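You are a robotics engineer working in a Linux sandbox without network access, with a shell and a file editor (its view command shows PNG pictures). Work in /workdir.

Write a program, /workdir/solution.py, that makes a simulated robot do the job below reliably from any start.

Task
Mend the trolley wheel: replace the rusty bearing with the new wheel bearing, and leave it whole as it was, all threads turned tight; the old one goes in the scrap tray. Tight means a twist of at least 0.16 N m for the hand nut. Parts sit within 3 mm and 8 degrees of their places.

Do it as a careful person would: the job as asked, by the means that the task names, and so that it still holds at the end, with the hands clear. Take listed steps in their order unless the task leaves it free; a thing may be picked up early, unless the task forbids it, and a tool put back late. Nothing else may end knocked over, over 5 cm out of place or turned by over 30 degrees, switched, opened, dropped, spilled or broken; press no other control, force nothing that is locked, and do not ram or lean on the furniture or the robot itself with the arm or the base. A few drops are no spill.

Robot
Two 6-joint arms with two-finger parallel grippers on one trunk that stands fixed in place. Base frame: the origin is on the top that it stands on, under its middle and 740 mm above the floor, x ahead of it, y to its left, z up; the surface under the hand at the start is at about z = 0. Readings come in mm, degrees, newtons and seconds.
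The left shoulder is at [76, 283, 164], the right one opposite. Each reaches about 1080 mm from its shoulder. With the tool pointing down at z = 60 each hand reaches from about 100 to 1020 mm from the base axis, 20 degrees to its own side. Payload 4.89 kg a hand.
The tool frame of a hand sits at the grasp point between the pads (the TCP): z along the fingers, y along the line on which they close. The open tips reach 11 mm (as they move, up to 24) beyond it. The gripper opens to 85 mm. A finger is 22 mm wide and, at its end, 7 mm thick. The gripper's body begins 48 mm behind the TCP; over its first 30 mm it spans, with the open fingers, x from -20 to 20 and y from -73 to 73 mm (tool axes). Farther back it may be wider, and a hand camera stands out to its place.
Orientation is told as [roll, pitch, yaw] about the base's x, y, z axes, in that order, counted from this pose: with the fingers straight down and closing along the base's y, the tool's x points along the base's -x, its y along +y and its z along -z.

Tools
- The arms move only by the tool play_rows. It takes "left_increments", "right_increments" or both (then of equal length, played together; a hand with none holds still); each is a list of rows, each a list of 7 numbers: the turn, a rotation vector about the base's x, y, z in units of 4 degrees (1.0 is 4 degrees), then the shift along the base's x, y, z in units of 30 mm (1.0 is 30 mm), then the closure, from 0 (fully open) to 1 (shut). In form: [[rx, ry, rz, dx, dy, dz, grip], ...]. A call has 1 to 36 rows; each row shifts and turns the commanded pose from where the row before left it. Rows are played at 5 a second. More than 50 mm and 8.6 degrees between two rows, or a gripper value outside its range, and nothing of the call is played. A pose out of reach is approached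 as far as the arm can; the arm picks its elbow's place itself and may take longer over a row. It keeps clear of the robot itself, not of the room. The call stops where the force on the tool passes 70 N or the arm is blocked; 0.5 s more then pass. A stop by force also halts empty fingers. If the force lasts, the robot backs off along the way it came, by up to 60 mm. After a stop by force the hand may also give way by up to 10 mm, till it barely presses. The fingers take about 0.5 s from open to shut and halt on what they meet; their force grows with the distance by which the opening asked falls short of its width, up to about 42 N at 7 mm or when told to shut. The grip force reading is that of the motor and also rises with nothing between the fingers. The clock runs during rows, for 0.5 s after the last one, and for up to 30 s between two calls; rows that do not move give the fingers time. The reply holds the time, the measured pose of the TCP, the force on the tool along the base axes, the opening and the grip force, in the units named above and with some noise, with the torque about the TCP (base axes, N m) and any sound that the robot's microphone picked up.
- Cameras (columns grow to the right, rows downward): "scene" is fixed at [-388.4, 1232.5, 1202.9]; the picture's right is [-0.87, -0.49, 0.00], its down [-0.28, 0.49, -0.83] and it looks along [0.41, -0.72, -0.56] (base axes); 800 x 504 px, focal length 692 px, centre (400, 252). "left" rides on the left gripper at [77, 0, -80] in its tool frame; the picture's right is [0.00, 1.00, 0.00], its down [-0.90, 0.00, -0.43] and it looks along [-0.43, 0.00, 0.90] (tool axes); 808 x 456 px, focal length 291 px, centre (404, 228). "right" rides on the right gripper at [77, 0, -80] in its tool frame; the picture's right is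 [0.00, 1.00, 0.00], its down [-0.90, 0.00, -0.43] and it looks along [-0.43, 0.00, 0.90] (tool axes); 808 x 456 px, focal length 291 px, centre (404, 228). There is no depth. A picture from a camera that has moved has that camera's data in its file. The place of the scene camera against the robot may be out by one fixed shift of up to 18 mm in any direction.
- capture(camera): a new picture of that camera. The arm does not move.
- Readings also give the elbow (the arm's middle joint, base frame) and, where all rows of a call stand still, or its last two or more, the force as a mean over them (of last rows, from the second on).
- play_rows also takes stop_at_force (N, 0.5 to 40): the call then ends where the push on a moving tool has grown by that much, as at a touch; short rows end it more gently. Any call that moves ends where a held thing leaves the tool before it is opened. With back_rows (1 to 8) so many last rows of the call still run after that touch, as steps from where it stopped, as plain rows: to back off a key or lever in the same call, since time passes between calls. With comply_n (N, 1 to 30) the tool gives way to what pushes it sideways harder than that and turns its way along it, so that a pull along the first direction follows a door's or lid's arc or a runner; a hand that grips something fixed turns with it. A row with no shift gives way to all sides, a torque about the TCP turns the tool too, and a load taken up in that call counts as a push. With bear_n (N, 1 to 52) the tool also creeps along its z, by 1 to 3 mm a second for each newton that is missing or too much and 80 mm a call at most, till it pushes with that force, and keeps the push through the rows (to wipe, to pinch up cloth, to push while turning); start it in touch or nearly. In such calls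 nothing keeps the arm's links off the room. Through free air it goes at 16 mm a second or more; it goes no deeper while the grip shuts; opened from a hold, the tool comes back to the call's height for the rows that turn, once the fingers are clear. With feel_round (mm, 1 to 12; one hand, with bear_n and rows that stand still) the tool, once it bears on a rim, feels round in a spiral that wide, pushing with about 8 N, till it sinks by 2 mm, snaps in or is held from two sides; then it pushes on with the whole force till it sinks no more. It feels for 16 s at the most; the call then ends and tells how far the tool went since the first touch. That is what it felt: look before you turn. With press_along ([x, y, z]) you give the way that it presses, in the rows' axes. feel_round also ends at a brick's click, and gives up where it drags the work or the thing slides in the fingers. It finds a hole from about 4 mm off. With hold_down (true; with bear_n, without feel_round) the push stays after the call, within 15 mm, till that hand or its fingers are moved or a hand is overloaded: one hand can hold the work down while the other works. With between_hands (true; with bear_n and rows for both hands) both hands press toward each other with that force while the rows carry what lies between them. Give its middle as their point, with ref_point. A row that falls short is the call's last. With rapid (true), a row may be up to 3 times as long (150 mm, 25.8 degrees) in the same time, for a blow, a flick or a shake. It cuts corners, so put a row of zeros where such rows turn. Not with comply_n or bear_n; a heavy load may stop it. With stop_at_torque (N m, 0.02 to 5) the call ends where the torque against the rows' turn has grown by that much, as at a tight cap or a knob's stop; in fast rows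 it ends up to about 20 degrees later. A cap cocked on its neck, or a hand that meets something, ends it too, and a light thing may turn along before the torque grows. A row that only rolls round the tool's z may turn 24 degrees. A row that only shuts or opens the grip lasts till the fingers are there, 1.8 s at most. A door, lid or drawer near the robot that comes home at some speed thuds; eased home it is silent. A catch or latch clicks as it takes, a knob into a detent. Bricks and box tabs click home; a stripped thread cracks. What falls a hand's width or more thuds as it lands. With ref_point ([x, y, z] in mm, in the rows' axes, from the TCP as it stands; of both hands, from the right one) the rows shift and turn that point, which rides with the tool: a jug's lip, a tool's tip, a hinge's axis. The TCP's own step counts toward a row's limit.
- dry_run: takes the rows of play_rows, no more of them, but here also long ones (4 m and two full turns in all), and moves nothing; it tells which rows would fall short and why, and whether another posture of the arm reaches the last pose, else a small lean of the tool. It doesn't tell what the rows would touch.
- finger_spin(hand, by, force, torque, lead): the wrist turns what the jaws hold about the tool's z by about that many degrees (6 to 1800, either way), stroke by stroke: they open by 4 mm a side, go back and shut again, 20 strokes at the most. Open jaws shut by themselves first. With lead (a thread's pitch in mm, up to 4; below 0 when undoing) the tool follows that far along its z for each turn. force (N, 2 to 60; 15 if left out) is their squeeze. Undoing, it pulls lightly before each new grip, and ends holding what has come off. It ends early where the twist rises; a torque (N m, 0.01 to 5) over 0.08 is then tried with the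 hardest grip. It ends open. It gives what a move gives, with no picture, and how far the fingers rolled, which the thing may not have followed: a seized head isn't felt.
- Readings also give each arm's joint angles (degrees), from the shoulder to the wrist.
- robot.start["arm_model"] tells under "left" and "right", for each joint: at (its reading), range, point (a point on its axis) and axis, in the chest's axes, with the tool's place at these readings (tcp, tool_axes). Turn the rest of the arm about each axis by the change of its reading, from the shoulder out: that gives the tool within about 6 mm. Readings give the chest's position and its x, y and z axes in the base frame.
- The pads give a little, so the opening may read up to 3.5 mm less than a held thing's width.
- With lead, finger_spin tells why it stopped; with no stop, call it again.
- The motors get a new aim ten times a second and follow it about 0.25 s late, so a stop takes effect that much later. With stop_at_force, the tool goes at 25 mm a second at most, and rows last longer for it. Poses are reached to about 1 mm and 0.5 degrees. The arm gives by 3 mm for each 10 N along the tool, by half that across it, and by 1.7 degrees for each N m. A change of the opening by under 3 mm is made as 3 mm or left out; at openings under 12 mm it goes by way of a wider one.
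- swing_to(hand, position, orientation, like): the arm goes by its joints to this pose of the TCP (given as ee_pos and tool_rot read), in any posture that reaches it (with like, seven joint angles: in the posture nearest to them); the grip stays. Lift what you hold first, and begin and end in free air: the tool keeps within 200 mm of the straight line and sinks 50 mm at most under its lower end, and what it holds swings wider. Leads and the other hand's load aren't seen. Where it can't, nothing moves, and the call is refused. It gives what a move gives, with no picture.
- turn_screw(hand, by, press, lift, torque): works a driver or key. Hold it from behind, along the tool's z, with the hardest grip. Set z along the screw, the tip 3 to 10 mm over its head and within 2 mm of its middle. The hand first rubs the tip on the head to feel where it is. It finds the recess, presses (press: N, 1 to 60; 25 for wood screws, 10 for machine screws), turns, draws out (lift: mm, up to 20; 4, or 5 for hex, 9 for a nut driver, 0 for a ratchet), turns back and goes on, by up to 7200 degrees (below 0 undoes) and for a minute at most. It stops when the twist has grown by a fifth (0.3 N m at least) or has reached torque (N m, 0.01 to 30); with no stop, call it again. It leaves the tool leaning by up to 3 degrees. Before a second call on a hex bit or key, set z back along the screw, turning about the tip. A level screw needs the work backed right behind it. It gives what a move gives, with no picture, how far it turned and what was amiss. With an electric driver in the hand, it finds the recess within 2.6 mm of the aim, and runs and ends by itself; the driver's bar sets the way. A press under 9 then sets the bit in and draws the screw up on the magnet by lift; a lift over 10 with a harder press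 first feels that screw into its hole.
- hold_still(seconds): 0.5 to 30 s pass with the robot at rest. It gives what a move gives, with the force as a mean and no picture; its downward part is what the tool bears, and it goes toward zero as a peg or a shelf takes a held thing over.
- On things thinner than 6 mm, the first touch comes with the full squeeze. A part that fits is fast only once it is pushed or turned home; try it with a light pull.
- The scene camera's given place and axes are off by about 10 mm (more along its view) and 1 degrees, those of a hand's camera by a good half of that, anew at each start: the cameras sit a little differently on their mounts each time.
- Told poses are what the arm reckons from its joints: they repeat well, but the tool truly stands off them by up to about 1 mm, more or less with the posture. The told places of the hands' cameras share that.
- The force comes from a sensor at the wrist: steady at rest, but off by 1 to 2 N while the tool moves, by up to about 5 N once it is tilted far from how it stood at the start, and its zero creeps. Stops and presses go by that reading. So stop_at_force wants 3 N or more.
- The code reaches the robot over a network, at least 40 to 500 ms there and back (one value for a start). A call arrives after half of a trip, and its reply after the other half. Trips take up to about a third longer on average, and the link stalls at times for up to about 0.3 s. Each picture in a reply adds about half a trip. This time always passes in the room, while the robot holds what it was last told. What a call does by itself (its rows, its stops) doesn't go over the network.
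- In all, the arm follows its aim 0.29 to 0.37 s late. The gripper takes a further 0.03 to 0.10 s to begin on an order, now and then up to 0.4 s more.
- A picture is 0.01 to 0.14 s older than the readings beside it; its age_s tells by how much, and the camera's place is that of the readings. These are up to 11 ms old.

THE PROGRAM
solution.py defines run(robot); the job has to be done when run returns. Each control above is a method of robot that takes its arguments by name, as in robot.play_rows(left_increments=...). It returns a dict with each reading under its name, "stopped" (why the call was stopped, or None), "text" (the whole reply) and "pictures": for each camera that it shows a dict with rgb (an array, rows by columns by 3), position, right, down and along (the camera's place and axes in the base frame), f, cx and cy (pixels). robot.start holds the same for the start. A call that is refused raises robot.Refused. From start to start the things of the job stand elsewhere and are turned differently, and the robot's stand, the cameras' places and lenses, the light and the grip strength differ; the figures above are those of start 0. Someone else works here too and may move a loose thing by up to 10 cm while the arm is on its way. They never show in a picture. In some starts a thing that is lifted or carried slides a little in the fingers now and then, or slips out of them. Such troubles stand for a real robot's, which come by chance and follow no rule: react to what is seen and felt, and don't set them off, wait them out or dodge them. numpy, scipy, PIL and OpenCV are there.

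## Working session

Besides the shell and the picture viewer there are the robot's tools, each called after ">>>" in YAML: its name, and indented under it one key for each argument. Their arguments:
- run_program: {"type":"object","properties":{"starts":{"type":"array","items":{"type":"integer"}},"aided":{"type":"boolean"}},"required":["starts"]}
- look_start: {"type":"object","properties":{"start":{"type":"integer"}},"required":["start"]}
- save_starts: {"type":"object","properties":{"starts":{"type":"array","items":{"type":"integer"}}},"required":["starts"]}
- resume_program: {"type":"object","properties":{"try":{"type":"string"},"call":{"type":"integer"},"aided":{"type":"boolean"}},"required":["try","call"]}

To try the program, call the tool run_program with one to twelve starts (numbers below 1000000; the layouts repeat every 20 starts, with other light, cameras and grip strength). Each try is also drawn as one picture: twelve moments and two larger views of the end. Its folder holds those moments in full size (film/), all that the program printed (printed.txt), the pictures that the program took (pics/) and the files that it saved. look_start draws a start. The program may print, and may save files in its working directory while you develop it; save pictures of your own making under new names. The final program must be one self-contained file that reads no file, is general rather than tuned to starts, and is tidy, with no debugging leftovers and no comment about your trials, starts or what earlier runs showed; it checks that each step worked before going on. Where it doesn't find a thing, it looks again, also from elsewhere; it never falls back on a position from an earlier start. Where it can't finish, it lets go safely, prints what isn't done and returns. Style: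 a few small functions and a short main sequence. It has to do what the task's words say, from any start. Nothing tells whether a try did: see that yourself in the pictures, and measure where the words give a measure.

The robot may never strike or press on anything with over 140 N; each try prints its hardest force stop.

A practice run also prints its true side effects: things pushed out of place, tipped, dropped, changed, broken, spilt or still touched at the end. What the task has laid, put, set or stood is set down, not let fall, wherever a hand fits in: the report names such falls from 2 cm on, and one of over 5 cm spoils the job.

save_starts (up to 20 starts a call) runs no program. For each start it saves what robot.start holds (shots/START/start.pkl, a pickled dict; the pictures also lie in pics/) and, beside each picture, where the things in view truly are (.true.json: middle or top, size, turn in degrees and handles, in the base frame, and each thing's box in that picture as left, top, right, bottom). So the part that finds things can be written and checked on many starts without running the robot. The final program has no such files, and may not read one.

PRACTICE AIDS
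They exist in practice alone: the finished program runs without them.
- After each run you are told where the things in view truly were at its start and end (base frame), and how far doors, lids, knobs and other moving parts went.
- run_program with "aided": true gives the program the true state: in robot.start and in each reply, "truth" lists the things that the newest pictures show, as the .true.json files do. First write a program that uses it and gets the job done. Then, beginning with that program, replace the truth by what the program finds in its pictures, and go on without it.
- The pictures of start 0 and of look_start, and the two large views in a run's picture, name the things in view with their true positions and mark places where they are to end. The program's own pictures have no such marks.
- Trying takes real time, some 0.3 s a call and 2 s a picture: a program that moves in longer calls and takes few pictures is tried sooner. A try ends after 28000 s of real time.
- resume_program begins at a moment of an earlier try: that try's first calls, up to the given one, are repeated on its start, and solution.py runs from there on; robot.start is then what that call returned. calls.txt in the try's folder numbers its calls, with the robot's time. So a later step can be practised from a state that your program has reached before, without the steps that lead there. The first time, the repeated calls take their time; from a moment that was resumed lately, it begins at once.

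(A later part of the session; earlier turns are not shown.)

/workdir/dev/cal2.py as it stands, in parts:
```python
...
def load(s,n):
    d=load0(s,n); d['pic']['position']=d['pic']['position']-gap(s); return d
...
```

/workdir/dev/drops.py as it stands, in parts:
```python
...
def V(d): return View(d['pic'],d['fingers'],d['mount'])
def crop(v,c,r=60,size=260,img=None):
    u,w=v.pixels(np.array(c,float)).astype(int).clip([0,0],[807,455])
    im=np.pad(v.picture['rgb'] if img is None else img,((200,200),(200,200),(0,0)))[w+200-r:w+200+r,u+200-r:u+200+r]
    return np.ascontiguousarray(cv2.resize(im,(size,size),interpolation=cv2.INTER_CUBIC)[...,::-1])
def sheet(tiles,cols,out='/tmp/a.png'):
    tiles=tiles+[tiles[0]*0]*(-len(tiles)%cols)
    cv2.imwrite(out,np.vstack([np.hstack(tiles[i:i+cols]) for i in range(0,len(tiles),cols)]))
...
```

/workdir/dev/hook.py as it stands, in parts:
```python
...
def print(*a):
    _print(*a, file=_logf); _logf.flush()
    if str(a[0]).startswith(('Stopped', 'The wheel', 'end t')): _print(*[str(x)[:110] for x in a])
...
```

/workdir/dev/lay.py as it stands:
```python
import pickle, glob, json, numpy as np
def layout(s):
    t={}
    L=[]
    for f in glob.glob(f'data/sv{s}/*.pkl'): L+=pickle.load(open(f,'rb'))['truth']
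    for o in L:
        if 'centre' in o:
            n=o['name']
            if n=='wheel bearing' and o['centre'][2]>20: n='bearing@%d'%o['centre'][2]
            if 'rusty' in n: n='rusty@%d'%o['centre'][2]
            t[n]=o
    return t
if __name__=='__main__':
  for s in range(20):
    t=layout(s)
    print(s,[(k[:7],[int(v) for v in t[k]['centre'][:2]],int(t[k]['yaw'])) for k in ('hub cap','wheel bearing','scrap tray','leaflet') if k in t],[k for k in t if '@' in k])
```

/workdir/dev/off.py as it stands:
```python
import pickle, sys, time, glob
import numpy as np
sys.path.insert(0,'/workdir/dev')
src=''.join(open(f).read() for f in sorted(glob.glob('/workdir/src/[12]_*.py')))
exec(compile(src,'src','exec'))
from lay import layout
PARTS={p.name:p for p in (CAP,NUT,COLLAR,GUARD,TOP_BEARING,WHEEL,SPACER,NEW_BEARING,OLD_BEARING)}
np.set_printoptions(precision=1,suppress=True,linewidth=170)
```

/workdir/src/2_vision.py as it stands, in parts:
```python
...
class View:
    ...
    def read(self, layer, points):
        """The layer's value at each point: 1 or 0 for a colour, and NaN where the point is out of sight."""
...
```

```bash
cd /workdir && grep -n "hand nut" runs/024_start22/log.txt | cut -c1-200 | head -70; grep -n "hub cap does not" -B14 runs/024_start24/log.txt | cut -c1-200 | head -60
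```

```text
15:== pick_up(hand nut) t 102.9 call 57
16:   approach(hand nut) -> ('grip0', True, array([204.6,  32.7, 217.3,  -0.1,   0. ]))
17:   see 61 hand nut [204.3  31.6 135.5   0.   35.1] fit 0.49 v1 0.1s | hand nut err [ 0.3 -0.4  0.5] tilt 0
36:  ** DROP hand nut row 3 of 30 from [204.7  32.  197.    0.1 222.1]
37:  !! move([144.6 -98.   94.2   0.   29.8],[ 142.3 -103.    94.2    0.    22.4],[ 140.  -108.    94.2    0.    15. ]) the hand nut is not in the fingers [188.9  -2.9 197.2   0.2 170.3] 30.0 call 109
38:== recover(hand nut,1) t 218.5 call 109
41:== search(hand nut,_) t 265.3 call 136
42:   see 136 hand nut [ 204.5 -100.6    7.5    0.     7.5] fit 0.87 v7 0.9s | hand nut err [ 0.5  1.4 -0.5] tilt 180
43:   see 145 hand nut [ 204.4 -102.5    7.5    0.    -2.2] fit 0.67 v3 0.3s | hand nut err [ 0.4 -0.5 -0.5] tilt 180
44:== pick_up(hand nut) t 281.5 call 145
45:   approach(hand nut) -> ('grip0', True, array([ 204.8, -103.3,   90. ,   -0.2,   30.2]))
46:   see 149 hand nut [ 203.7 -102.4    7.5    0.   -17.7] fit 0.64 v1 0.1s | hand nut err [-0.3 -0.4 -0.5] tilt 180
48:  !! pick_up(hand nut) something is in the way of the fingers at the hand nut [ 203.9 -103.    33.7    0.2   30.3] 52.0 call 150
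49:== recover(hand nut,2) t 292.9 call 150
52:== search(hand nut,_) t 339.1 call 177
53:   see 177 hand nut [ 204.1 -101.4    7.5    0.   -17.9] fit 0.87 v7 0.8s | hand nut err [ 0.1  0.6 -0.5] tilt 180
54:   see 186 hand nut [ 204.6 -102.7    7.5    0.   -32.8] fit 0.67 v3 0.3s | hand nut err [ 0.6 -0.7 -0.5] tilt 180
55:== pick_up(hand nut) t 354.0 call 186
56:   approach(hand nut) -> ('grip0', True, array([ 204.4, -103.1,   89.7,    0. ,   30.4]))
57:   see 190 hand nut [ 203.6 -102.5    7.5    0.    14.4] fit 0.65 v1 0.1s | hand nut err [-0.4 -0.5 -0.5] tilt 180
59:  !! pick_up(hand nut) something is in the way of the fingers at the hand nut [ 203.4 -102.8   33.7    0.    29.9] 52.0 call 191
60:== recover(hand nut,3) t 365.4 call 191
63:== search(hand nut,_) t 412.2 call 219
64:   see 219 hand nut [ 203.6 -101.5    7.5    0.     2.1] fit 0.84 v7 0.8s | hand nut err [-0.4  0.5 -0.5] tilt 180
65:   see 228 hand nut [ 203.9 -101.5    7.5    0.   -29. ] fit 0.65 v3 0.3s | hand nut err [-0.1  0.5 -0.5] tilt 180
66:== pick_up(hand nut) t 426.7 call 228
67:   approach(hand nut) -> ('grip0', True, array([ 204.2, -101.3,   91.4,    0.3,   45.5]))
68:   see 232 hand nut [ 203.6 -102.6    7.5    0.    -2.5] fit 0.65 v1 0.1s | hand nut err [-0.4 -0.6 -0.5] tilt 180
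70:   see 234 hand nut [ 204.  -103.1    7.5    0.    -9.4] fit 0.54 v1 0.0s | hand nut err [-0.  -1.1 -0.5] tilt 180
75:   see 244 hand nut [ 140.5 -108.     7.5    0.     5.7] fit 0.61 v1 0.1s | hand nut err [-0.5  0.  -0.5] tilt 180
229:== pick_up(hand nut) t 911.9 call 474
230:   approach(hand nut) -> ('grip0', True, array([ 140.5, -107.5,   89.5,    0. ,   15.5]))
231:   see 479 hand nut [ 140.8 -107.7    7.5    0.    -8.9] fit 0.62 v1 0.1s | hand nut err [-0.2  0.3 -0.5] tilt 180
233:   see 481 hand nut [ 140.4 -107.5    7.5    0.    -8.7] fit 0.56 v1 0.0s | hand nut err [-0.6  0.5 -0.5] tilt 180
237:  ** DROP hand nut row 0 of 4 from [ 140.7 -108.    40.5    0.    15. ]
238:  !! move([ 140.7 -108.    94.2    0.    15. ]) the hand nut is not in the fingers [ 141.1 -108.    94.4   -0.1   15. ] 29.2 call 486
239:== recover(hand nut,1) t 931.3 call 486
242:== search(hand nut,_) t 977.3 call 514
243:   see 514 hand nut [ 140.8 -107.7    7.5    0.    -8.3] fit 0.82 v7 0.8s | hand nut err [ 0.8  1.3 -0.5] tilt 180
244:   see 523 hand nut [ 141.  -108.3    7.5    0.    -7.6] fit 0.63 v3 0.3s | hand nut err [ 1.   0.7 -0.5] tilt 180
245:== pick_up(hand nut) t 992.0 call 523
246:   approach(hand nut) -> ('grip0', True, array([ 140.9, -108.3,   90.8,   -0.1,   15. ]))
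247:   see 527 hand nut [ 140.4 -108.3    7.5    0.    29.4] fit 0.62 v1 0.1s | hand nut err [ 0.4  0.7 -0.5] tilt 180
249:   see 529 hand nut [ 140.1 -108.2    7.5    0.    30.4] fit 0.55 v1 0.0s | hand nut err [ 0.1  0.8 -0.5] tilt 180
254:  !! close(grip0) the fingers did not get the hand nut [204.7  31.5 163.6   0.  222. ] 29.2 call 540
255:== recover(hand nut,2) t 1028.2 call 540
258:== search(hand nut,_) t 1077.7 call 567
259:   see 567 hand nut [203.8  32.5 135.5   0.  -19.5] fit 0.69 v7 0.8s | hand nut err [-0.2  0.5  1.5] tilt 180
260:   see 576 hand nut [205.2  30.7 135.5   0.   10.8] fit 0.53 v3 0.3s | hand nut err [ 1.2 -1.3  1.5] tilt 180
261:== pick_up(hand nut) t 1093.3 call 576
262:   approach(hand nut) -> ('grip0', True, array([204.1,  32.6, 219. ,   0. ,   0.1]))
263:   see 580 hand nut [202.6  31.5 135.5   0.    5.5] fit 0.51 v1 0.1s | hand nut err [-1.4 -0.5  1.5] tilt 180
271:   see 596 hand nut [ 143.1 -108.1    7.5    0.    29.9] fit 0.64 v1 0.1s 
272:== pick_up(hand nut) t 1138.7 call 596
273:   approach(hand nut) -> ('grip0', True, array([ 142.8, -107.9,   90.7,    0. ,   15.2]))
274:   see 600 hand nut [ 143.  -107.8    7.5    0.     0.1] fit 0.62 v1 0.1s 
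276:   see 602 hand nut [ 143.4 -107.8    7.5    0.    18.6] fit 0.56 v1 0.0s 
281:  !! close(grip0) the fingers did not get the hand nut [204.7  31.8 163.4   0.1 221.8] 30.0 call 613
282:== recover(hand nut,3) t 1172.0 call 613
285:== search(hand nut,_) t 1222.7 call 641
286:   see 641 hand nut [203.2  31.4 135.5   0.   -0.5] fit 0.69 v7 0.9s | hand nut err [-0.8 -0.6  1.5] tilt 180
287:   see 650 hand nut [204.1  30.7 135.5   0.   -7.1] fit 0.53 v3 0.4s | hand nut err [ 0.1 -1.3  1.5] tilt 180
288:== pick_up(hand nut) t 1238.3 call 650
289:   approach(hand nut) -> ('grip0', True, array([204. ,  31.8, 217.4,  -0.1,   0.1]))
290:   see 654 hand nut [199.5  32.2 135.5   0.   11.8] fit 0.50 v1 0.1s | hand nut err [-4.5  0.2  1.5] tilt 180
298:   see 670 hand nut [ 142.6 -108.4    7.5    0.   -15.7] fit 0.63 v1 0.2s 
299:== pick_up(hand nut) t 1284.1 call 670
300:   approach(hand nut) -> ('grip0', True, array([ 143.6, -108.7,   90. ,    0.3,   15.2]))
301:   see 674 hand nut [ 143.3 -108.3    7.5    0.   -10.7] fit 0.62 v1 0.2s 
303:   see 676 hand nut [ 143.2 -107.9    7.5    0.     6.1] fit 0.54 v1 0.0s 
283-   approach(hub cap) -> ('grip0', True, array([ 267.4, -164.1,   92.4,    0.2,    0. ]))
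284-   see 651 hub cap [ 268.  -164.6   10.2    0.    14.7] fit 0.72 v1 0.3s | hub cap err [3.  0.4 0.2] tilt 180
285-   feel_to([ 268.  -164.6   26.9    0.     0. ],4) -> False [ 267.9 -164.7   26.8   -0.2    0. ] w 41.9 F [-0.7, -1.7, 0.6]
286-   see 653 hub cap [ 269.3 -164.5   10.2    0.    40.2] fit 0.57 v1 0.0s | hub cap err [4.3 0.5 0.2] tilt 180
287-   close(grip0) -> None [ 267.9 -164.7   26.8   -0.2    0. ] w 27.5 F [-0.7, -1.7, 0.9]
288-   feel_to([ 267.9 -164.7   41.8   -0.2    0. ],20) -> False [ 268.  -164.9   41.2   -0.2    0. ] w 27.5 F [-0.3, -1.7, -0.9]
289-== put_on() t 1216.7 call 655
290-   feel_to([203.2  81.4 163.4   0.    0. ],16) -> True [203.3  81.5 181.4   0.   -0.1] w 27.5 F [-0.7, -1.4, 0.3]
291-      >> 660 the right tool went since the first touch: [0.0, 0.4, 0.1]
292-   feel_to([203.3  81.9 163.4   0.    0. ],16) -> True [204.8  82.4 171.8   0.    0.6] w 27.2 F [-1.2, -1.3, -0.8]
293-      >> 662 the right tool went since the first touch: [1.0, -0.5, 0.1]
294-   feel_to([205.7  81.6 163.4   0.    0. ],16) -> False [206.5  82.1 167.9  -0.1   0.2] w 27.2 F [-1.7, -1.6, 18.9]
295-      >> 664 the right tool went since the first touch: [0.3, 0.2, 0.2]
296-   feel_to([206.8  82.3 163.4   0.    0. ],16) -> False [207.5  81.6 167.5  -0.2   0.2] w 27.2 F [-3.5, -0.6, 18.1]
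297:  !! put_on() the hub cap does not go home on the axle [207.5  81.6 167.5  -0.2   0.2] 27.2 call 665
--
304-   approach(hub cap) -> ('grip0', True, array([ 270.7, -163.5,   92.1,    0. ,   -0.2]))
305-   see 679 hub cap [ 271.2 -163.1   10.2    0.    34.7] fit 0.72 v1 0.4s | hub cap err [ 3.2 -0.1  0.2] tilt 180
306-   feel_to([ 271.2 -163.1   26.9    0.     0. ],4) -> False [ 271.1 -162.7   26.8    0.1    0.3] w 41.9 F [-0.8, -1.7, 0.0]
307-   see 681 hub cap [ 271.8 -163.    10.2    0.    41.9] fit 0.59 v1 0.0s | hub cap err [ 3.8 -0.   0.2] tilt 180
308-   close(grip0) -> None [ 271.1 -162.7   26.9    0.1    0.3] w 27.5 F [-0.7, -1.2, 0.6]
309-   feel_to([ 271.1 -162.7   41.9    0.1    0.3],20) -> False [ 271.1 -162.8   41.6    0.     0.3] w 27.5 F [-0.4, -1.6, -1.1]
310-== put_on() t 1309.4 call 683
311-   feel_to([203.4  82.3 163.4   0.    0. ],16) -> True [203.4  82.3 181.5  -0.2  -0.2] w 27.5 F [-0.4, -1.5, 0.3]
312-      >> 688 the right tool went since the first touch: [0.3, 0.5, 0.0]
313-   feel_to([203.5  82.9 163.4   0.    0. ],16) -> False [203.8  83.7 168.3  -0.2   1.1] w 27.5 F [-1.4, -1.8, 19.6]
314-      >> 690 the right tool went since the first touch: [0.9, -0.7, 0.2]
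315-   feel_to([204.6  83.1 163.4   0.    0. ],16) -> False [204.6  82.8 168.   -0.1   0.8] w 27.5 F [-1.4, -2.2, 19.1]
316-      >> 692 the right tool went since the first touch: [0.0, 0.3, 0.1]
317-   feel_to([204.6  83.1 163.4   0.    0. ],16) -> False [204.9  83.5 167.9   0.    0.1] w 27.5 F [-1.8, -4.4, 17.3]
318:  !! put_on() the hub cap does not go home on the axle [204.9  83.5 167.9   0.    0.1] 27.5 call 693
--
325-   approach(hub cap) -> ('grip0', True, array([ 267.6, -163.8,   91.5,   -0.1,    0. ]))
326-   see 707 hub cap [ 266.9 -164.    10.2    0.   -14.3] fit 0.73 v1 0.4s | hub cap err [2.9 0.  0.2] tilt 180
327-   feel_to([ 266.9 -164.    26.9    0.     0. ],4) -> False [ 266.2 -164.3   27.1    0.     0. ] w 42.4 F [-0.9, -1.7, 0.4]
328-   see 709 hub cap [ 268.7 -163.6   10.2    0.    15.7] fit 0.58 v1 0.0s | hub cap err [4.7 0.4 0.2] tilt 180
329-   close(grip0) -> None [ 266.4 -164.4   27.1    0.5    0. ] w 27.5 F [-0.7, -1.7, 0.2]
330-   feel_to([ 266.4 -164.4   42.1    0.5    0. ],20) -> False [ 266.1 -164.5   42.1    0.5    0. ] w 27.5 F [-0.2, -1.3, -0.1]
331-== put_on() t 1401.2 call 711
332-   feel_to([202.9  82.4 163.4   0.    0. ],16) -> True [203.3  82.6 181.8   0.    0. ] w 27.5 F [-1.1, -0.9, 0.0]
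333-      >> 716 the right tool went since the first touch: [0.4, 0.2, 0.1]
334-   feel_to([203.7  82.7 163.4   0.    0. ],16) -> False [205.   83.3 167.5  -0.2  -0.5] w 27.2 F [-0.8, -1.1, 19.6]
335-      >> 718 the right tool went since the first touch: [0.8, -0.1, 0.2]
336-   feel_to([206.1  83.1 163.4   0.    0. ],16) -> False [206.5  83.4 167.2  -0.2   0. ] w 27.2 F [-1.3, -3.2, 16.6]
337-      >> 720 the right tool went since the first touch: [1.1, 0.5, 0.2]
338-   feel_to([207.5  83.9 163.4   0.    0. ],16) -> False [208.   83.7 167.2   0.   -0.1] w 27.2 F [-1.2, -2.0, 16.9]
339:  !! put_on() the hub cap does not go home on the axle [208.   83.7 167.2   0.   -0.1] 27.2 call 721
```

```bash
cd /workdir && sed -n '245,282p' runs/024_start22/log.txt | cut -c1-200; grep -n "tighten" -B8 runs/024_start21/log.txt | cut -c1-200; cat dev/drops.py; ls runs/024_start22/*.pkl | head -100 | tr '\n' ' '
```

```text
== pick_up(hand nut) t 992.0 call 523
   approach(hand nut) -> ('grip0', True, array([ 140.9, -108.3,   90.8,   -0.1,   15. ]))
   see 527 hand nut [ 140.4 -108.3    7.5    0.    29.4] fit 0.62 v1 0.1s | hand nut err [ 0.4  0.7 -0.5] tilt 180
   feel_to([ 140.4 -108.3   25.2    0.    15. ],4) -> False [ 140.6 -107.8   25.1    0.    15. ] w 53.2 F [-0.1, 0.4, 0.8]
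   see 529 hand nut [ 140.1 -108.2    7.5    0.    30.4] fit 0.55 v1 0.0s | hand nut err [ 0.1  0.8 -0.5] tilt 180
   close(grip0) -> None [ 140.5 -108.    25.1    0.    15. ] w 40.0 F [0.4, 0.2, 0.4]
   feel_to([ 140.5 -108.    40.1    0.    15. ],14) -> False [ 140.  -108.3   40.     0.1   15. ] w 40.0 F [0.2, -0.5, -0.6]
== put_on() t 1007.6 call 531
   feel_to([204.7  32.8 155.2   0.    0. ],6) -> False [204.6  32.6 155.5  -0.2  -0.2] w 40.0 F [0.0, -0.1, -0.2]
  !! close(grip0) the fingers did not get the hand nut [204.7  31.5 163.6   0.  222. ] 29.2 call 540
== recover(hand nut,2) t 1028.2 call 540
   feel_to([204.7  31.5 228.6   0.  222. ],10) -> False [205.4  31.5 228.7   0.  222. ] w 51.2 F [-0.3, -0.8, 0.0]
   spot_tray() -> [ 165.2 -270.4  132. ]
== search(hand nut,_) t 1077.7 call 567
   see 567 hand nut [203.8  32.5 135.5   0.  -19.5] fit 0.69 v7 0.8s | hand nut err [-0.2  0.5  1.5] tilt 180
   see 576 hand nut [205.2  30.7 135.5   0.   10.8] fit 0.53 v3 0.3s | hand nut err [ 1.2 -1.3  1.5] tilt 180
== pick_up(hand nut) t 1093.3 call 576
   approach(hand nut) -> ('grip0', True, array([204.1,  32.6, 219. ,   0. ,   0.1]))
   see 580 hand nut [202.6  31.5 135.5   0.    5.5] fit 0.51 v1 0.1s | hand nut err [-1.4 -0.5  1.5] tilt 180
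   feel_to([204.6  32.2 153.2   0.    0. ],4) -> False [204.5  31.7 152.9   0.1   0.2] w 54.4 F [0.4, -0.2, 0.3]
   close(grip0) -> None [204.5  31.7 153.    0.2   0.1] w 38.8 F [0.0, 0.9, 0.9]
   close(grip0) -> None [ 204.2   31.9  153.8    0.1 -110.7] w 39.6 F [0.6, -0.4, 1.0]
   feel_to([204.1  32.3 161.6   0.  221.1],4) -> False [204.   32.1 161.5   0.  221.1] w 39.6 F [0.3, -0.3, -0.6]
   feel_to([204.   32.1 197.2   0.  221.1],14) -> False [204.   32.1 197.9  -0.1 221.5] w 39.6 F [0.4, -0.6, -1.3]
== set_down(_,0,_) t 1121.6 call 589
   feel_to([ 144.  -108.    13.2    0.    15. ],3) -> True [ 144.3 -107.3   26.5    0.    15.2] w 39.6 F [0.5, 0.1, 1.0]
   see 596 hand nut [ 143.1 -108.1    7.5    0.    29.9] fit 0.64 v1 0.1s 
== pick_up(hand nut) t 1138.7 call 596
   approach(hand nut) -> ('grip0', True, array([ 142.8, -107.9,   90.7,    0. ,   15.2]))
   see 600 hand nut [ 143.  -107.8    7.5    0.     0.1] fit 0.62 v1 0.1s 
   feel_to([ 143.  -107.8   25.2    0.    15. ],4) -> False [ 143.5 -107.8   24.8    0.1   14.9] w 54.8 F [0.3, -0.3, 0.5]
   see 602 hand nut [ 143.4 -107.8    7.5    0.    18.6] fit 0.56 v1 0.0s 
   close(grip0) -> None [ 143.4 -107.8   24.9    0.1   14.9] w 39.6 F [0.2, -0.5, 0.5]
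   feel_to([ 143.4 -107.8   39.9    0.1   14.9],14) -> False [ 143.2 -108.2   39.6    0.1   14.9] w 39.6 F [-0.1, -0.6, -0.7]
== put_on() t 1151.6 call 604
   feel_to([204.9  32.7 155.2   0.    0. ],6) -> False [204.5  32.6 155.    0.1  -0.1] w 39.6 F [-0.1, -0.6, 0.0]
  !! close(grip0) the fingers did not get the hand nut [204.7  31.8 163.4   0.1 221.8] 30.0 call 613
== recover(hand nut,3) t 1172.0 call 613
313-   close(grip0) -> None [353.1  81.8 164.3   0.2 212.1] w 38.7 F [1.7, -1.8, 0.3]
314-   close(grip0) -> None [354.2  82.4 162.5   0.1 212.4] w 39.3 F [2.1, -1.7, 0.4]
315-   close(grip0) -> None [353.4  81.9 161.1   0.  212.2] w 39.3 F [1.3, -0.2, -0.3]
316-   close(grip0) -> None [353.1  82.  159.    0.1 212.4] w 39.3 F [0.2, -0.5, 0.4]
317-   close(grip0) -> None [353.7  82.  157.9   0.1 212.2] w 39.3 F [3.4, -1.3, -0.1]
318-   close(grip0) -> None [353.6  82.2 156.6  -0.1 212.5] w 39.3 F [1.7, -2.0, 0.5]
319-   close(grip0) -> None [353.3  82.2 154.8   0.  212.5] w 39.3 F [0.2, -0.4, 2.5]
320-      >> 706 stopped in row 5 (right hand): the torque grew by the amount asked; the commanded pose is now the measured one
321:   tighten() -> z 154.8 T 0.24
exec(open('/workdir/dev/off.py').read())
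import cv2
NAMES = {'hub cap': 'hub cap', 'hand nut': 'hand nut', 'axle collar': 'axle collar', 'thread guard': 'thread guard', 'upper bearing': 'wheel bearing', 'wheel': 'spoked wheel', 'spacer': 'spacer tube', 'rusty bearing': 'rusty bearing', 'new bearing': 'wheel bearing'}
def events(pattern='/workdir/runs/019_start*'):
    """(run, part name, mode, far views, near views, truth, bench)"""
    for run in sorted(glob.glob(pattern)):
        groups=[]; bench=pickle.load(open(run+'/bench.pkl','rb')); new=None
        for f in sorted(glob.glob(run+'/v*.pkl')):
            d=pickle.load(open(f,'rb')); d['file']=f
            if not d['tag']:
                for o in d['truth']:
                    if o['name']=='wheel bearing' and o['centre'][2]<15: new=np.array(o['centre'])
            if not d['tag'] or ':' not in d['tag']: continue
            kind,name,mode=d['tag'].split(':')
            if not groups or groups[-1][1:3]!=[name,mode]: groups.append([run,name,mode,[],[],None,bench])
            groups[-1][3 if kind=='far' else 4].append(d)
            c=[o for o in d['truth'] if o['name']==NAMES[name] and not (name=='thread guard' and 30<o['centre'][2]<34 and o['tilt']>170) and not (name=='upper bearing' and np.linalg.norm(o['centre']-new)<8)]
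            if c: groups[-1][5]=c[0]
        yield from groups
def V(d): return View(d['pic'],d['fingers'],d['mount'])
def crop(v,c,r=60,size=260,img=None):
    u,w=v.pixels(np.array(c,float)).astype(int).clip([0,0],[807,455])
    im=np.pad(v.picture['rgb'] if img is None else img,((200,200),(200,200),(0,0)))[w+200-r:w+200+r,u+200-r:u+200+r]
    return np.ascontiguousarray(cv2.resize(im,(size,size),interpolation=cv2.INTER_CUBIC)[...,::-1])
def sheet(tiles,cols,out='/tmp/a.png'):
    tiles=tiles+[tiles[0]*0]*(-len(tiles)%cols)
    cv2.imwrite(out,np.vstack([np.hstack(tiles[i:i+cols]) for i in range(0,len(tiles),cols)]))
def overlay(v,p,q,r=60,size=260,c=None):
    c=q[:3] if c is None else c
    u,w=v.pixels(np.array(c,float)).astype(int).clip([0,0],[807,455]); im=crop(v,c,r,size)
    eye=tilted(q).inv().apply(v.camera()[0]-q[:3])
    a,b=(n@eye>(n*p.lines).sum(1) for n in p.sides)
    for x,y in (v.pixels(tilted(q).apply(p.lines[(a!=b)|a&p.creases])+q[:3])-[u-r,w-r]+0.5)*size/2/r: cv2.circle(im,(int(x),int(y)),1,(255,255,0),-1)
    return im
runs/024_start22/bench.pkl runs/024_start22/v0004.pkl runs/024_start22/v0007.pkl runs/024_start22/v0010.pkl runs/024_start22/v0013.pkl runs/024_start22/v0016.pkl runs/024_start22/v0019.pkl runs/024_start22/v0022.pkl runs/024_start22/v0025.pkl runs/024_start22/v0028.pkl runs/024_start22/v0031.pkl runs/024_start22/v0035.pkl runs/024_start22/v0039.pkl runs/024_start22/v0043.pkl runs/024_start22/v0047.pkl runs/024_start22/v0057.pkl runs/024_start22/v0061.pkl runs/024_start22/v0114.pkl runs/024_start22/v0117.pkl runs/024_start22/v0120.pkl runs/024_start22/v0123.pkl runs/024_start22/v0126.pkl runs/024_start22/v0129.pkl runs/024_start22/v0132.pkl runs/024_start22/v0136.pkl runs/024_start22/v0139.pkl runs/024_start22/v0142.pkl runs/024_start22/v0145.pkl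 runs/024_start22/v0149.pkl runs/024_start22/v0155.pkl runs/024_start22/v0158.pkl runs/024_start22/v0161.pkl runs/024_start22/v0164.pkl runs/024_start22/v0167.pkl runs/024_start22/v0170.pkl runs/024_start22/v0173.pkl runs/024_start22/v0177.pkl runs/024_start22/v0180.pkl runs/024_start22/v0183.pkl runs/024_start22/v0186.pkl runs/024_start22/v0190.pkl runs/024_start22/v0196.pkl runs/024_start22/v0199.pkl runs/024_start22/v0202.pkl runs/024_start22/v0206.pkl runs/024_start22/v0209.pkl runs/024_start22/v0212.pkl runs/024_start22/v0215.pkl runs/024_start22/v0219.pkl runs/024_start22/v0222.pkl runs/024_start22/v0225.pkl runs/024_start22/v0228.pkl runs/024_start22/v0232.pkl runs/024_start22/v0234.pkl runs/024_start22/v0244.pkl runs/024_start22/v0248.pkl runs/024_start22/v0258.pkl runs/024_start22/v0262.pkl runs/024_start22/v0272.pkl runs/024_start22/v0276.pkl runs/024_start22/v0286.pkl runs/024_start22/v0292.pkl runs/024_start22/v0302.pkl runs/024_start22/v0307.pkl runs/024_start22/v0319.pkl runs/024_start22/v0324.pkl runs/024_start22/v0356.pkl runs/024_start22/v0369.pkl runs/024_start22/v0374.pkl runs/024_start22/v0378.pkl runs/024_start22/v0380.pkl runs/024_start22/v0389.pkl runs/024_start22/v0396.pkl runs/024_start22/v0398.pkl runs/024_start22/v0409.pkl runs/024_start22/v0414.pkl runs/024_start22/v0416.pkl runs/024_start22/v0425.pkl runs/024_start22/v0431.pkl runs/024_start22/v0433.pkl runs/024_start22/v0442.pkl runs/024_start22/v0448.pkl runs/024_start22/v0450.pkl runs/024_start22/v0459.pkl runs/024_start22/v0463.pkl runs/024_start22/v0465.pkl runs/024_start22/v0474.pkl runs/024_start22/v0479.pkl runs/024_start22/v0481.pkl runs/024_start22/v0491.pkl runs/024_start22/v0494.pkl runs/024_start22/v0497.pkl runs/024_start22/v0500.pkl runs/024_start22/v0503.pkl runs/024_start22/v0507.pkl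 runs/024_start22/v0510.pkl runs/024_start22/v0514.pkl runs/024_start22/v0517.pkl runs/024_start22/v0520.pkl runs/024_start22/v0523.pkl 
```

```bash
cd /workdir && cat dev/off.py; cat > /tmp/n1.py <<'E'
exec(open('/workdir/dev/drops.py').read())
tiles=[]
def add(run,calls,name):
    for n in calls:
        d=pickle.load(open('/workdir/runs/%s/v%04d.pkl'%(run,n),'rb'))
        c=[o for o in d['truth'] if o['name']==name]
        if not c: print('none',n); continue
        print(run,n,c[0]['centre'],c[0]['tilt'],c[0].get('size'))
        tiles.append(crop(V(d),c[0]['centre'],50,300))
add('024_start22',[139,142,145,149,234],'hand nut')
import re
L=open('/workdir/runs/024_start28/log.txt').read()
calls=[int(m) for m in re.findall(r'see (\d+) hand nut',L)]; print(calls)
add('024_start28',[484,487,490]+calls[-3:-1],'hand nut')
sheet(tiles,5)
E
python3 /tmp/n1.py
```

```text
import pickle, sys, time, glob
import numpy as np
sys.path.insert(0,'/workdir/dev')
src=''.join(open(f).read() for f in sorted(glob.glob('/workdir/src/[12]_*.py')))
exec(compile(src,'src','exec'))
from lay import layout
PARTS={p.name:p for p in (CAP,NUT,COLLAR,GUARD,TOP_BEARING,WHEEL,SPACER,NEW_BEARING,OLD_BEARING)}
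np.set_printoptions(precision=1,suppress=True,linewidth=170)
024_start22 139 [204.0, -102.0, 8.0] 180 [40.0, 40.0, 15.0]
024_start22 142 [204.0, -102.0, 8.0] 180 [40.0, 40.0, 15.0]
024_start22 145 [204.0, -102.0, 8.0] 180 [40.0, 40.0, 15.0]
024_start22 149 [204.0, -102.0, 8.0] 180 [40.0, 40.0, 15.0]
024_start22 234 [204.0, -102.0, 8.0] 180 [40.0, 40.0, 15.0]
[58, 110, 448, 450, 481, 490, 494, 496, 546]
024_start28 484 [225.0, -8.0, 8.0] 0 [40.0, 40.0, 15.0]
024_start28 487 [225.0, -8.0, 8.0] 0 [40.0, 40.0, 15.0]
024_start28 490 [225.0, -8.0, 8.0] 0 [40.0, 40.0, 15.0]
024_start28 494 [225.0, -8.0, 8.0] 0 [40.0, 40.0, 15.0]
024_start28 496 [225.0, -8.0, 8.0] 0 [40.0, 40.0, 15.0]
```

View /tmp/a.png

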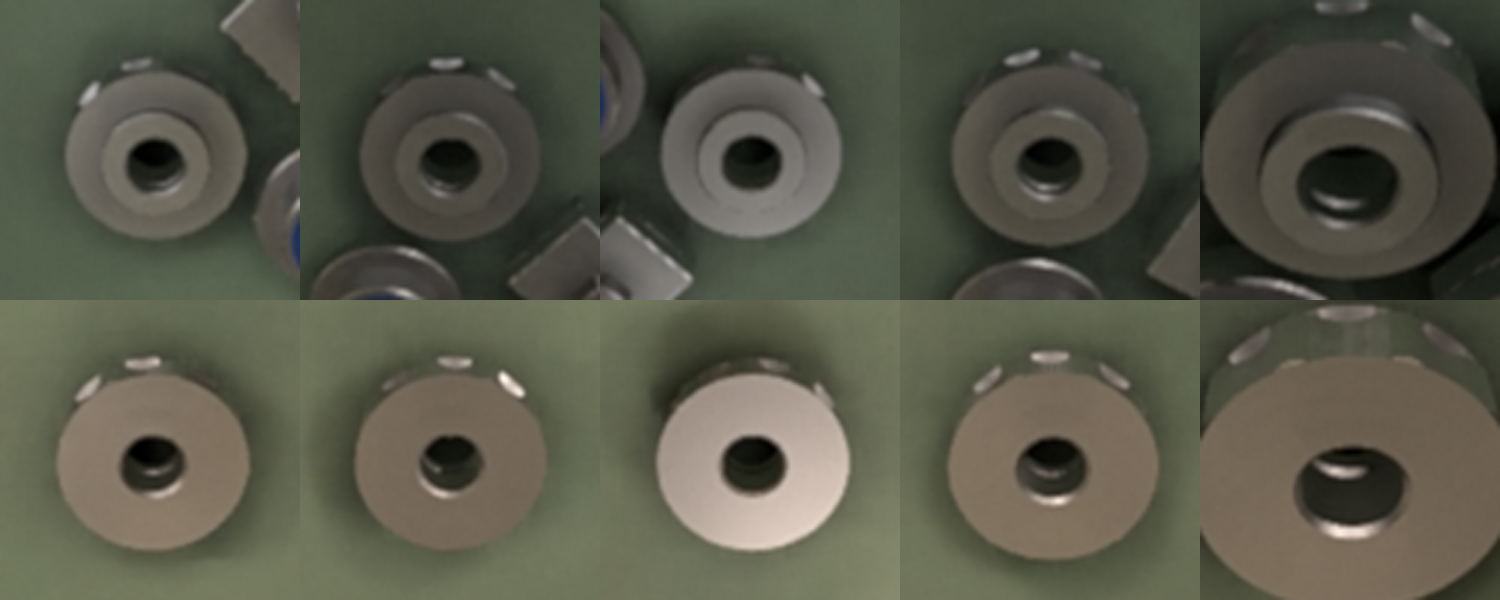

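```bash
cd /workdir && grep -n "hub cap" runs/024_start24/log.txt | cut -c1-170 | sed -n '5,32p'; echo; sed -n '/call 566/,/call 685/p' runs/024_start25/log.txt | grep -v dry: | cut -c1-170 | head -12;  sed -n '/call 566/,/call 685/p' runs/024_start25/log.txt | grep dry: | sort | uniq -c | sort -rn | head -5; echo; sed -n '/call 229/,/call 254/p' runs/024_start27/log.txt | cut -c1-170 | head -20
```

```text
16:== recover(hub cap,1) t 80.9 call 50
19:== search(hub cap,_) t 119.7 call 78
20:   see 78 hub cap [174.6 -68.1  10.2   0.   -7. ] fit 0.83 v7 1.9s | hub cap err [-0.4 -0.1  0.2] tilt 180
21:   see 87 hub cap [174.5 -68.1  10.2 180.   -6.7] fit 0.63 v3 0.3s | hub cap err [-0.5 -0.1  0.2] tilt 180
22:== pick_up(hub cap) t 133.4 call 87
23:   approach(hub cap) -> ('grip-200', False, array([173.8, -72.3,  93.7, -19.7,  75.1]))
24:   see 91 hub cap [176.  -61.8  10.2   0.    3.5] fit 0.50 v1 0.3s | hub cap err [1.  6.2 0.2] tilt 180
25:   approach(hub cap) -> ('grip0', True, array([175.5, -62.1,  92.5,  -0.1,  75. ]))
26:   see 95 hub cap [175.5 -64.4  10.2   0.    6.2] fit 0.63 v1 0.3s | hub cap err [0.5 3.6 0.2] tilt 180
28:   see 97 hub cap [176.  -62.7  10.2   0.   33.4] fit 0.46 v1 0.0s | hub cap err [1.  5.3 0.2] tilt 180
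32:  ** DROP hub cap row 9 of 13 from [175.2 -64.6  95.5  -0.1  75. ]
33:  !! move([ 251.1 -145.9   95.9   -0.    13.6],[ 259.6 -155.    95.9   -0.     6.8],[ 268.  -164.    95.9    0.     0. ]) the hub cap is not in the fingers [ 267.6 -16
34:== recover(hub cap,2) t 157.1 call 103
37:== search(hub cap,_) t 193.8 call 129
38:   see 129 hub cap [ 237.2 -161.7   10.2    0.   -31.9] fit 0.80 v7 2.0s | hub cap err [-2.8  3.3  0.2] tilt 180
39:   see 138 hub cap [ 239.2 -164.7   10.2  180.    -6.5] fit 0.63 v3 0.3s | hub cap err [-0.8  0.3  0.2] tilt 180
40:== pick_up(hub cap) t 207.8 call 138
41:   approach(hub cap) -> ('grip-220', False, array([ 247.4, -169.3,   91.2,  -40.2,  149.7]))
42:   see 143 hub cap [ 233.5 -161.1   10.2    0.    18.3] fit 0.72 v1 0.3s | hub cap err [-6.5  3.9  0.2] tilt 180
43:   approach(hub cap) -> ('grip0', True, array([ 233.1, -161.4,   92.1,    0.1,   -0.1]))
44:   see 148 hub cap [ 243.7 -164.9   10.2    0.     9.6] fit 0.68 v1 0.3s | hub cap err [3.7 0.1 0.2] tilt 180
45:   approach(hub cap) -> ('grip0', True, array([ 243.2, -164.2,   92. ,   -0.1,   -0.1]))
46:   see 152 hub cap [ 242.5 -164.6   10.2    0.    14.9] fit 0.70 v1 0.3s | hub cap err [2.5 0.4 0.2] tilt 180
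48:   see 154 hub cap [ 243.9 -164.9   10.2    0.    43.8] fit 0.58 v1 0.0s | hub cap err [3.9 0.1 0.2] tilt 180
53:   see 164 hub cap [ 268.  -164.5   10.2    0.    17.5] fit 0.72 v1 0.3s | hub cap err [3.  0.5 0.2] tilt 180
282:== pick_up(hub cap) t 1201.6 call 647
283:   approach(hub cap) -> ('grip0', True, array([ 267.4, -164.1,   92.4,    0.2,    0. ]))
284:   see 651 hub cap [ 268.  -164.6   10.2    0.    14.7] fit 0.72 v1 0.3s | hub cap err [3.  0.4 0.2] tilt 180

== pick_up(hand nut) t 1007.1 call 566
   approach(hand nut) -> ('grip20', False, array([64.3, 30.9, 91.8, 20. , 15.2]))
   see 685 hand nut [ 5.9 41.9  7.5  0.  -5.3] fit 0.14 v1 0.1s | hand nut err [-53.1  11.9  -0.5] tilt 180
  !! pick_up(hand nut) the hand nut is not where it was seen [64.3 30.9 91.8 20.  15.2] 54.1 call 685
      8       dry: right hand would fall short: row 5, 6, 7, 8, 9, 10, 11, 12, 13, 14, 15, 16, 17, 18, 19, 20, 21, 22, 23, 24, 25, 26, 27, 
      4       dry: right hand would fall short: row 20, 21, 22, 23, 24, 25, 26 (row 20: joint 6 at its end (1 is at the shoulder); short by
      2       dry: right hand would fall short: row 9, 10, 11 (row 9: the arm would meet the robot's body; short by 23.0 mm and 0.0 degrees
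      2       dry: right hand would fall short: row 5, 6, 7, 8, 9, 10, 11, 12, 13, 14, 15, 16, 17, 18, 19, 20, 21, 22, 23, 24, 25, 26 (row 
      2       dry: right hand would fall short: row 5, 6, 7, 8, 9, 10, 11, 12, 13, 14, 15, 16, 17, 18, 19, 20, 21, 22, 23, 24 (row 5: the a

== pick_up(thread guard) t 364.5 call 229
   approach(thread guard) -> ('grip-220', False, array([193.3, -14.7,  88.5, -40. ,  44.7]))
   see 234 thread guard [198.9  -8.2   5.5   0.   16. ] fit 0.61 v1 0.2s | thread guard err [ 0.9  0.8 -3.5] tilt 7
   approach(thread guard) -> ('grip0', True, array([198.6,  -8. ,  86.6,  -0.1,  45.1]))
   see 238 thread guard [197.8  -9.1   5.5 180.  -42.1] fit 0.70 v1 0.2s | thread guard err [-0.2 -0.1 -3.5] tilt 7
   approach(thread guard) -> ('grip-220', False, array([192.4, -13.7,  88.6, -39.7,  45.2]))
   see 242 thread guard [198.8  -7.8   5.5   0.   18.4] fit 0.61 v1 0.2s | thread guard err [ 0.8  1.2 -3.5] tilt 7
   approach(thread guard) -> ('grip0', True, array([199. ,  -7.5,  86.5,  -0.2,  44.9]))
   see 246 thread guard [198.1  -8.5   5.5 180.  -21.1] fit 0.69 v1 0.2s | thread guard err [ 0.1  0.5 -3.5] tilt 7
   approach(thread guard) -> ('grip-220', False, array([193.1, -14.1,  88.8, -40. ,  45. ]))
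   see 250 thread guard [199.   -8.3   5.5   0.  -28.3] fit 0.62 v1 0.2s | thread guard err [ 1.   0.7 -3.5] tilt 7
   approach(thread guard) -> ('grip0', True, array([199.4,  -7.7,  85.9,  -0.1,  44.8]))
   see 254 thread guard [198.1  -8.9   5.5 180.   10.7] fit 0.70 v1 0.2s | thread guard err [ 0.1  0.1 -3.5] tilt 7
  !! pick_up(thread guard) the thread guard does not stay put [199.4  -7.7  85.9  -0.1  44.8] 70.8 call 254
```

```bash
cd /workdir && sed -n '/DROP wheel/,/call 397/p' runs/024_start29/log.txt | cut -c1-170 | uniq -c | awk '{c[$0]++; if(c[$0]<2) print}' | head -50; echo ----; sed -n '/DROP upper/,/call 1474/p' runs/024_start30/log.txt | grep -v dry: | cut -c1-190 | head -30; sed -n '/DROP upper/,/call 1474/p' runs/024_start30/log.txt | grep dry: | cut -c1-150| sed 's/[0-9]\+/N/g' | sort | uniq -c | sort -rn | head -5
```

```text
      1   ** DROP wheel row 7 of 11 from [353.3  81.3 240.1   0.   -0.4]
      1   !! move([209.5  94.7 137.6   0.   -0.1],[180.8  97.3 137.6   0.   -0.1],[152.  100.  137.6   0.    0. ]) the wheel is not in the fingers [152.  100.5 138.    0.    0. ]
      1 == recover(wheel,1) t 311.9 call 164
      1    feel_to([152.  100.5 203.    0.    0. ],10) -> False [152.  100.4 203.2   0.    0. ] w 58.3 F [0.5, 0.3, -0.2]
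      1    spot_tray() -> [ 425.4 -229.2   95.7]
      1 == search(wheel,_) t 348.1 call 190
      1    see 190 wheel [202.7  98.5  27.    0.    5. ] fit 0.69 v7 2.1s | spoked wheel err [-1.3 -0.5  0. ] tilt 0
      1    see 199 wheel [203.2  98.9  27.    0.   -1.9] fit 0.61 v3 0.7s | spoked wheel err [-0.8 -0.1  0. ] tilt 0
      1 == pick_up(wheel) t 363.6 call 199
      1    approach(wheel) -> ('grip0', True, array([203.1,  98.4, 133.3,  -0.1,   0.4]))
      1    see 203 wheel [203.5  98.7  27.    0.   11.8] fit 0.61 v1 0.3s | spoked wheel err [-0.5 -0.3  0. ] tilt 0
      1    feel_to([203.5  98.7  68.6   0.    0. ],4) -> False [203.1  98.6  68.5  -0.1  -0.1] w 58.3 F [-0.1, -0.1, 0.6]
      1    see 205 wheel [203.7 106.3  27.    0.    5.2] fit 0.01 v1 0.0s | spoked wheel err [  1.7 -89.7   0. ] tilt 0
      1    approach(wheel) -> ('grip0', True, array([203.2,  98.6, 134.2,  -0.1,  -0.1]))
      1    see 209 wheel [201.4 196.   27.    0.   -2.8] fit 0.65 v1 0.4s | spoked wheel err [-0.6 -0.   0. ] tilt 0
      1       dry: right hand would fall short: row 4, 5, 6, 7, 8, 9, 10 (row 4: the arm would meet the other arm; short by 6.0 mm and 0.0 
      1       dry: right hand would fall short: row 23, 24, 25, 26, 27, 28 (row 23: the arm would meet the other arm; short by 23.0 mm and 
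      1       dry: right hand would fall short: row 5, 6, 7, 8, 9, 10 (row 5: the arm would meet the other arm; short by 17.0 mm and 3.0 de
      1       dry: right hand would fall short: row 24, 25, 26, 27, 28, 29 (row 24: the arm would meet the other arm; short by 12.0 mm and 
      1       dry: right hand would fall short: row 4, 5, 6, 7, 8, 9, 10 (row 4: the arm would meet the other arm; short by 11.0 mm and 2.0
      1       dry: right hand would fall short: row 25, 26, 27, 28, 29, 30 (row 25: the arm would meet the other arm; short by 31.0 mm and 
      1       dry: right hand would fall short: row 5, 6, 7, 8, 9, 10 (row 5: the arm would meet the other arm; short by 23.0 mm and 7.0 de
      1       dry: right hand would fall short: row 25, 26, 27, 28, 29, 30, 31 (row 25: the arm would meet the other arm; short by 7.0 mm a
      1       dry: right hand would fall short: row 5, 6, 7, 8, 9, 10, 11 (row 5: the arm would meet the other arm; short by 16.0 mm and 5.
      1       dry: right hand would fall short: row 27, 28, 29, 30, 31, 32 (row 27: the arm would meet the other arm; short by 31.0 mm and 
      1       dry: right hand would fall short: row 6, 7, 8, 9, 10, 11, 12 (row 6: the arm would meet the other arm; short by 16.0 mm and 7
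      1       dry: right hand would fall short: row 27, 28, 29, 30, 31, 32, 33 (row 27: the arm would meet the other arm; short by 22.0 mm 
      1       dry: right hand would fall short: row 6, 7, 8, 9, 10, 11, 12, 13 (row 6: the arm would meet the other arm; short by 7.0 mm an
      1       dry: right hand would fall short: row 15, 16, 17, 18 (row 15: the arm would meet the other arm; short by 32.0 mm and 0.0 degr
      1       dry: right hand would fall short: row 6, 7, 8, 9, 10, 11, 12, 13, 14 (row 6: the arm would meet the other arm; short by 4.0 m
      1       dry: right hand would fall short: row 15, 16, 17, 18, 19 (row 15: the arm would meet the other arm; short by 25.0 mm and 0.0 
      1       dry: right hand would fall short: row 8, 9, 10, 11, 12, 13, 14, 15 (row 8: the arm would meet the other arm; short by 13.0 mm
      1       dry: right hand would fall short: row 16, 17, 18, 19 (row 16: the arm would meet the other arm; short by 25.0 mm and 0.0 degr
      1       dry: right hand would fall short: row 7, 8, 9, 10, 11, 12, 13, 14, 15, 16 (row 7: the arm would meet the other arm; short by 
      1       dry: right hand would fall short: row 16, 17, 18, 19, 20 (row 16: the arm would meet the other arm; short by 23.0 mm and 0.0 
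      1       dry: right hand would fall short: row 10, 11, 12, 13, 14, 15, 16, 17 (row 10: the arm would meet the other arm; short by 11.0
      1       dry: right hand would fall short: row 17, 18, 19, 20 (row 17: the arm would meet the other arm; short by 10.0 mm and 0.0 degr
      1       dry: right hand would fall short: row 8, 9, 10, 11, 12, 13, 14, 15, 16, 17, 18 (row 8: the arm would meet the other arm; shor
      1       dry: right hand would fall short: row 17, 18, 19, 20, 21 (row 17: the arm would meet the other arm; short by 9.0 mm and 0.0 d
      1       dry: right hand would fall short: row 13, 14, 15, 16, 17, 18, 19 (row 13: the arm would meet the other arm; short by 5.0 mm a
      1       dry: right hand would fall short: row 18, 19, 20, 21 (row 18: the arm would meet the other arm; short by 16.0 mm and 0.0 degr
      1       dry: right hand would fall short: row 8, 9, 10, 11, 12, 13, 14, 15, 16, 17, 18, 19, 20 (row 8: the arm would meet the other a
      1       dry: right hand would fall short: row 19, 20, 21, 22 (row 19: the arm would meet the other arm; short by 12.0 mm and 0.0 degr
      1       dry: right hand would fall short: row 14, 15, 16, 17, 18, 19, 20, 21 (row 14: the arm would meet the other arm; short by 4.0 
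      1       dry: right hand would fall short: row 19, 20, 21, 22 (row 19: the arm would meet the other arm; short by 18.0 mm and 0.0 degr
      1       dry: right hand would fall short: row 9, 10, 11, 12, 13, 14, 15, 16, 17, 18, 19, 20, 21, 22 (row 9: the arm would meet the ot
      1       dry: right hand would fall short: row 18, 19, 20, 21, 22, 23 (row 18: joint 6 at its end (1 is at the shoulder); short by 20.
      1       dry: right hand would fall short: row 16, 17, 18, 19, 20, 21, 22, 23 (row 16: the arm would meet the other arm; short by 8.0 
      1       dry: right hand would fall short: row 20, 21, 22, 23 (row 20: the arm would meet the other arm; short by 16.0 mm and 0.0 degr
      1       dry: right hand would fall short: row 9, 10, 11, 12, 13, 14, 15, 16, 17, 18, 19, 20, 21, 22, 23, 24 (row 9: the arm would mee
----
  ** DROP upper bearing row 3 of 11 from [253.9  81.8 207.3   0.   -0.4]
  !! move([276.8 167.1 194.9   0.   17.8],[284.4 195.6 137.9   0.   23.9],[292.  224.  104.9   0.   30. ]) the upper bearing is not in the fingers [284.2 196.1 138.1  -0.3  24.2] 27.9 call 1
== recover(upper bearing,1) t 270.0 call 155
   feel_to([284.2 196.1 203.   -0.3  24.2],10) -> False [283.8 196.  203.1  -0.3  24.2] w 51.9 F [0.0, -0.2, -0.8]
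   spot_tray() -> [ 196.8 -175.8  102.2]
== search(upper bearing,_) t 302.8 call 182
   see 182 upper bearing [244.8 189.7  18.5  80.  204.6] fit 0.34 v7 6.6s | thread guard err [ -9.2 107.7 -13.5] tilt 180
   see 200 upper bearing [249.3 164.4  18.5  80.   -0.8] fit 0.22 v3 0.7s | thread guard err [ -4.7  82.4 -13.5] tilt 180
   see 200 upper bearing [  75.9 -522.8   18.5   80.    -5. ] fit 0.28 v7 6.5s | scrap tray err [-122.1 -345.8    3.5] tilt 0
   see 336 upper bearing [  59.5 -517.5   18.5   80.   294. ] fit 0.20 v1 0.2s | blue piston err [-229.5  267.5  -11.5] tilt 0
   see 336 upper bearing [  52.1 -584.    18.5   80.    -5.5] fit 0.53 v7 6.2s | blue piston err [-236.9  201.   -11.5] tilt 0
   see 459 upper bearing [  25.8 -611.    18.5   80.   207.9] fit 0.01 v1 0.1s | blue piston err [-263.2  174.   -11.5] tilt 0
   see 459 upper bearing [  63.2 -555.5   18.5   80.    -5.4] fit 0.52 v7 5.9s | blue piston err [-225.8  229.5  -11.5] tilt 0
   see 582 upper bearing [  96.7 -538.3   18.5   80.    88.7] fit 0.22 v1 0.1s | blue piston err [-192.3  246.7  -11.5] tilt 0
   see 582 upper bearing [  34.7 -499.4   18.5   80.   327.4] fit 0.38 v7 6.1s | scrap tray err [-163.3 -322.4    3.5] tilt 0
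   see 709 upper bearing [  15.3 -465.6   18.5   80.   219.7] fit 0.16 v1 0.2s | scrap tray err [-182.7 -288.6    3.5] tilt 0
   see 709 upper bearing [111.4 448.6  18.5  80.  154.5] fit 0.35 v7 6.9s | wheel bearing err [-76.6 103.6   1.5] tilt 112
   see 853 upper bearing [0. 0. 0. 0. 0.] fit 0.00 v0 0.0s | axle collar err [-120. -120.   -5.] tilt 0
  !! search(upper bearing,_) the upper bearing is not to be found [  80.4 -543.9  153.8   25.   -44.7] 51.9 call 853
== recover(upper bearing,2) t 413.6 call 853
   feel_to([  80.4 -543.9  218.8   25.   -44.7],10) -> False [  80.2 -543.6  219.1   25.2  -44.9] w 51.9 F [0.3, -1.2, -0.8]
   spot_tray() -> [ 197.5 -175.8  101.8]
== search(upper bearing,_) t 489.3 call 904
   see 904 upper bearing [242.6 195.5  18.5  80.  204.4] fit 0.33 v7 8.4s | thread guard err [-11.4 113.5 -13.5] tilt 180
   see 926 upper bearing [249.3 165.2  18.5  80.  356.9] fit 0.19 v3 0.7s | thread guard err [ -4.7  83.2 -13.5] tilt 180
   see 926 upper bearing [257.9   0.1  18.5  80.  218.1] fit 0.27 v7 8.4s | hand nut err [-30.1  60.1  10.5] tilt 0
   see 940 upper bearing [250.2  -2.3  18.5  80.  360.3] fit 0.19 v3 0.8s | hand nut err [-37.8  57.7  10.5] tilt 0
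   see 940 upper bearing [  16.3 -514.8   18.5   80.   322.1] fit 0.36 v7 8.4s | scrap tray err [-181.7 -337.8    3.5] tilt 0
   see 1084 upper bearing [  29.3 -517.8   18.5   80.   278.2] fit 0.28 v1 0.2s | blue piston err [-259.7  267.2  -11.5] tilt 0
   see 1084 upper bearing [ 133.2 -514.2   18.5   80.   271.6] fit 0.36 v7 7.7s | blue piston err [-155.8  270.8  -11.5] tilt 0
    169       dry: right hand would fall short: row N, N, N, N, N, N, N, N, N, N, N, N, N, N, N, N, N, N, N, N, N, N, N, N,
     52       dry: right hand would fall short: row N, N, N, N, N, N, N, N, N, N, N, N, N, N, N, N, N, N, N, N, N, N, N, N
     51       dry: right hand would fall short: row N, N, N, N, N, N, N, N (row N: the arm would meet the robot's body; short by N
     48       dry: right hand would fall short: row N, N, N, N, N, N, N (row N: the arm would meet the robot's body; short by N.N 
     41       dry: right hand would fall short: row N, N, N, N, N, N, N, N, N, N, N, N, N, N, N, N, N, N, N, N, N, N, N, N 
```

```bash
cd /workdir && cat > /tmp/n2.py <<'E'
exec(open('/workdir/dev/drops.py').read())
ims=[]
for run,n in (('024_start25',685),('024_start30',182),('024_start33',1118)):
    d=pickle.load(open('/workdir/runs/%s/v%04d.pkl'%(run,n),'rb')); ims.append(np.ascontiguousarray(d['pic']['rgb'][...,::-1]))
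ims.append(cv2.resize(cv2.imread('/workdir/start0/pics/000_scene.png'),(808,456)))
sheet(ims,2)
E
python3 /tmp/n2.py; cat dev/lay.py | head -20; python3 - <<'E'
import pickle,numpy as np,glob
s=pickle.load(open('/workdir/shots/0/start.pkl','rb'))
for k in ('point','axis','at','range'): print(k,np.round(s['arm_model']['left'][k],1).tolist())
E
```

```text
import pickle, glob, json, numpy as np
def layout(s):
    t={}
    L=[]
    for f in glob.glob(f'data/sv{s}/*.pkl'): L+=pickle.load(open(f,'rb'))['truth']
    for o in L:
        if 'centre' in o:
            n=o['name']
            if n=='wheel bearing' and o['centre'][2]>20: n='bearing@%d'%o['centre'][2]
            if 'rusty' in n: n='rusty@%d'%o['centre'][2]
            t[n]=o
    return t
if __name__=='__main__':
  for s in range(20):
    t=layout(s)
    print(s,[(k[:7],[int(v) for v in t[k]['centre'][:2]],int(t[k]['yaw'])) for k in ('hub cap','wheel bearing','scrap tray','leaflet') if k in t],[k for k in t if '@' in k])
point [[60.0, 420.0, 0.0], [75.9, 282.9, 0.0], [75.9, 282.9, 0.0], [45.7, 411.3, 424.8], [433.9, 456.5, 454.9], [448.6, 330.3, 454.9], [547.9, 341.9, 354.9]]
axis [[0.0, 0.0, -1.0], [-0.1, 1.0, 0.0], [0.0, 0.0, 0.0], [-0.1, 1.0, 0.0], [0.1, -1.0, 0.0], [1.0, 0.1, 0.0], [-0.0, -0.0, 1.0]]
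at [-6.6, -2.0, 0.0, 87.6, 85.6, 90.0, -6.6]
range [[-170.0, 170.0], [-95.0, 112.0], [0.0, 0.0], [2.0, 164.0], [-66.0, 273.0], [-170.0, 170.0], [-175.0, 175.0]]
```

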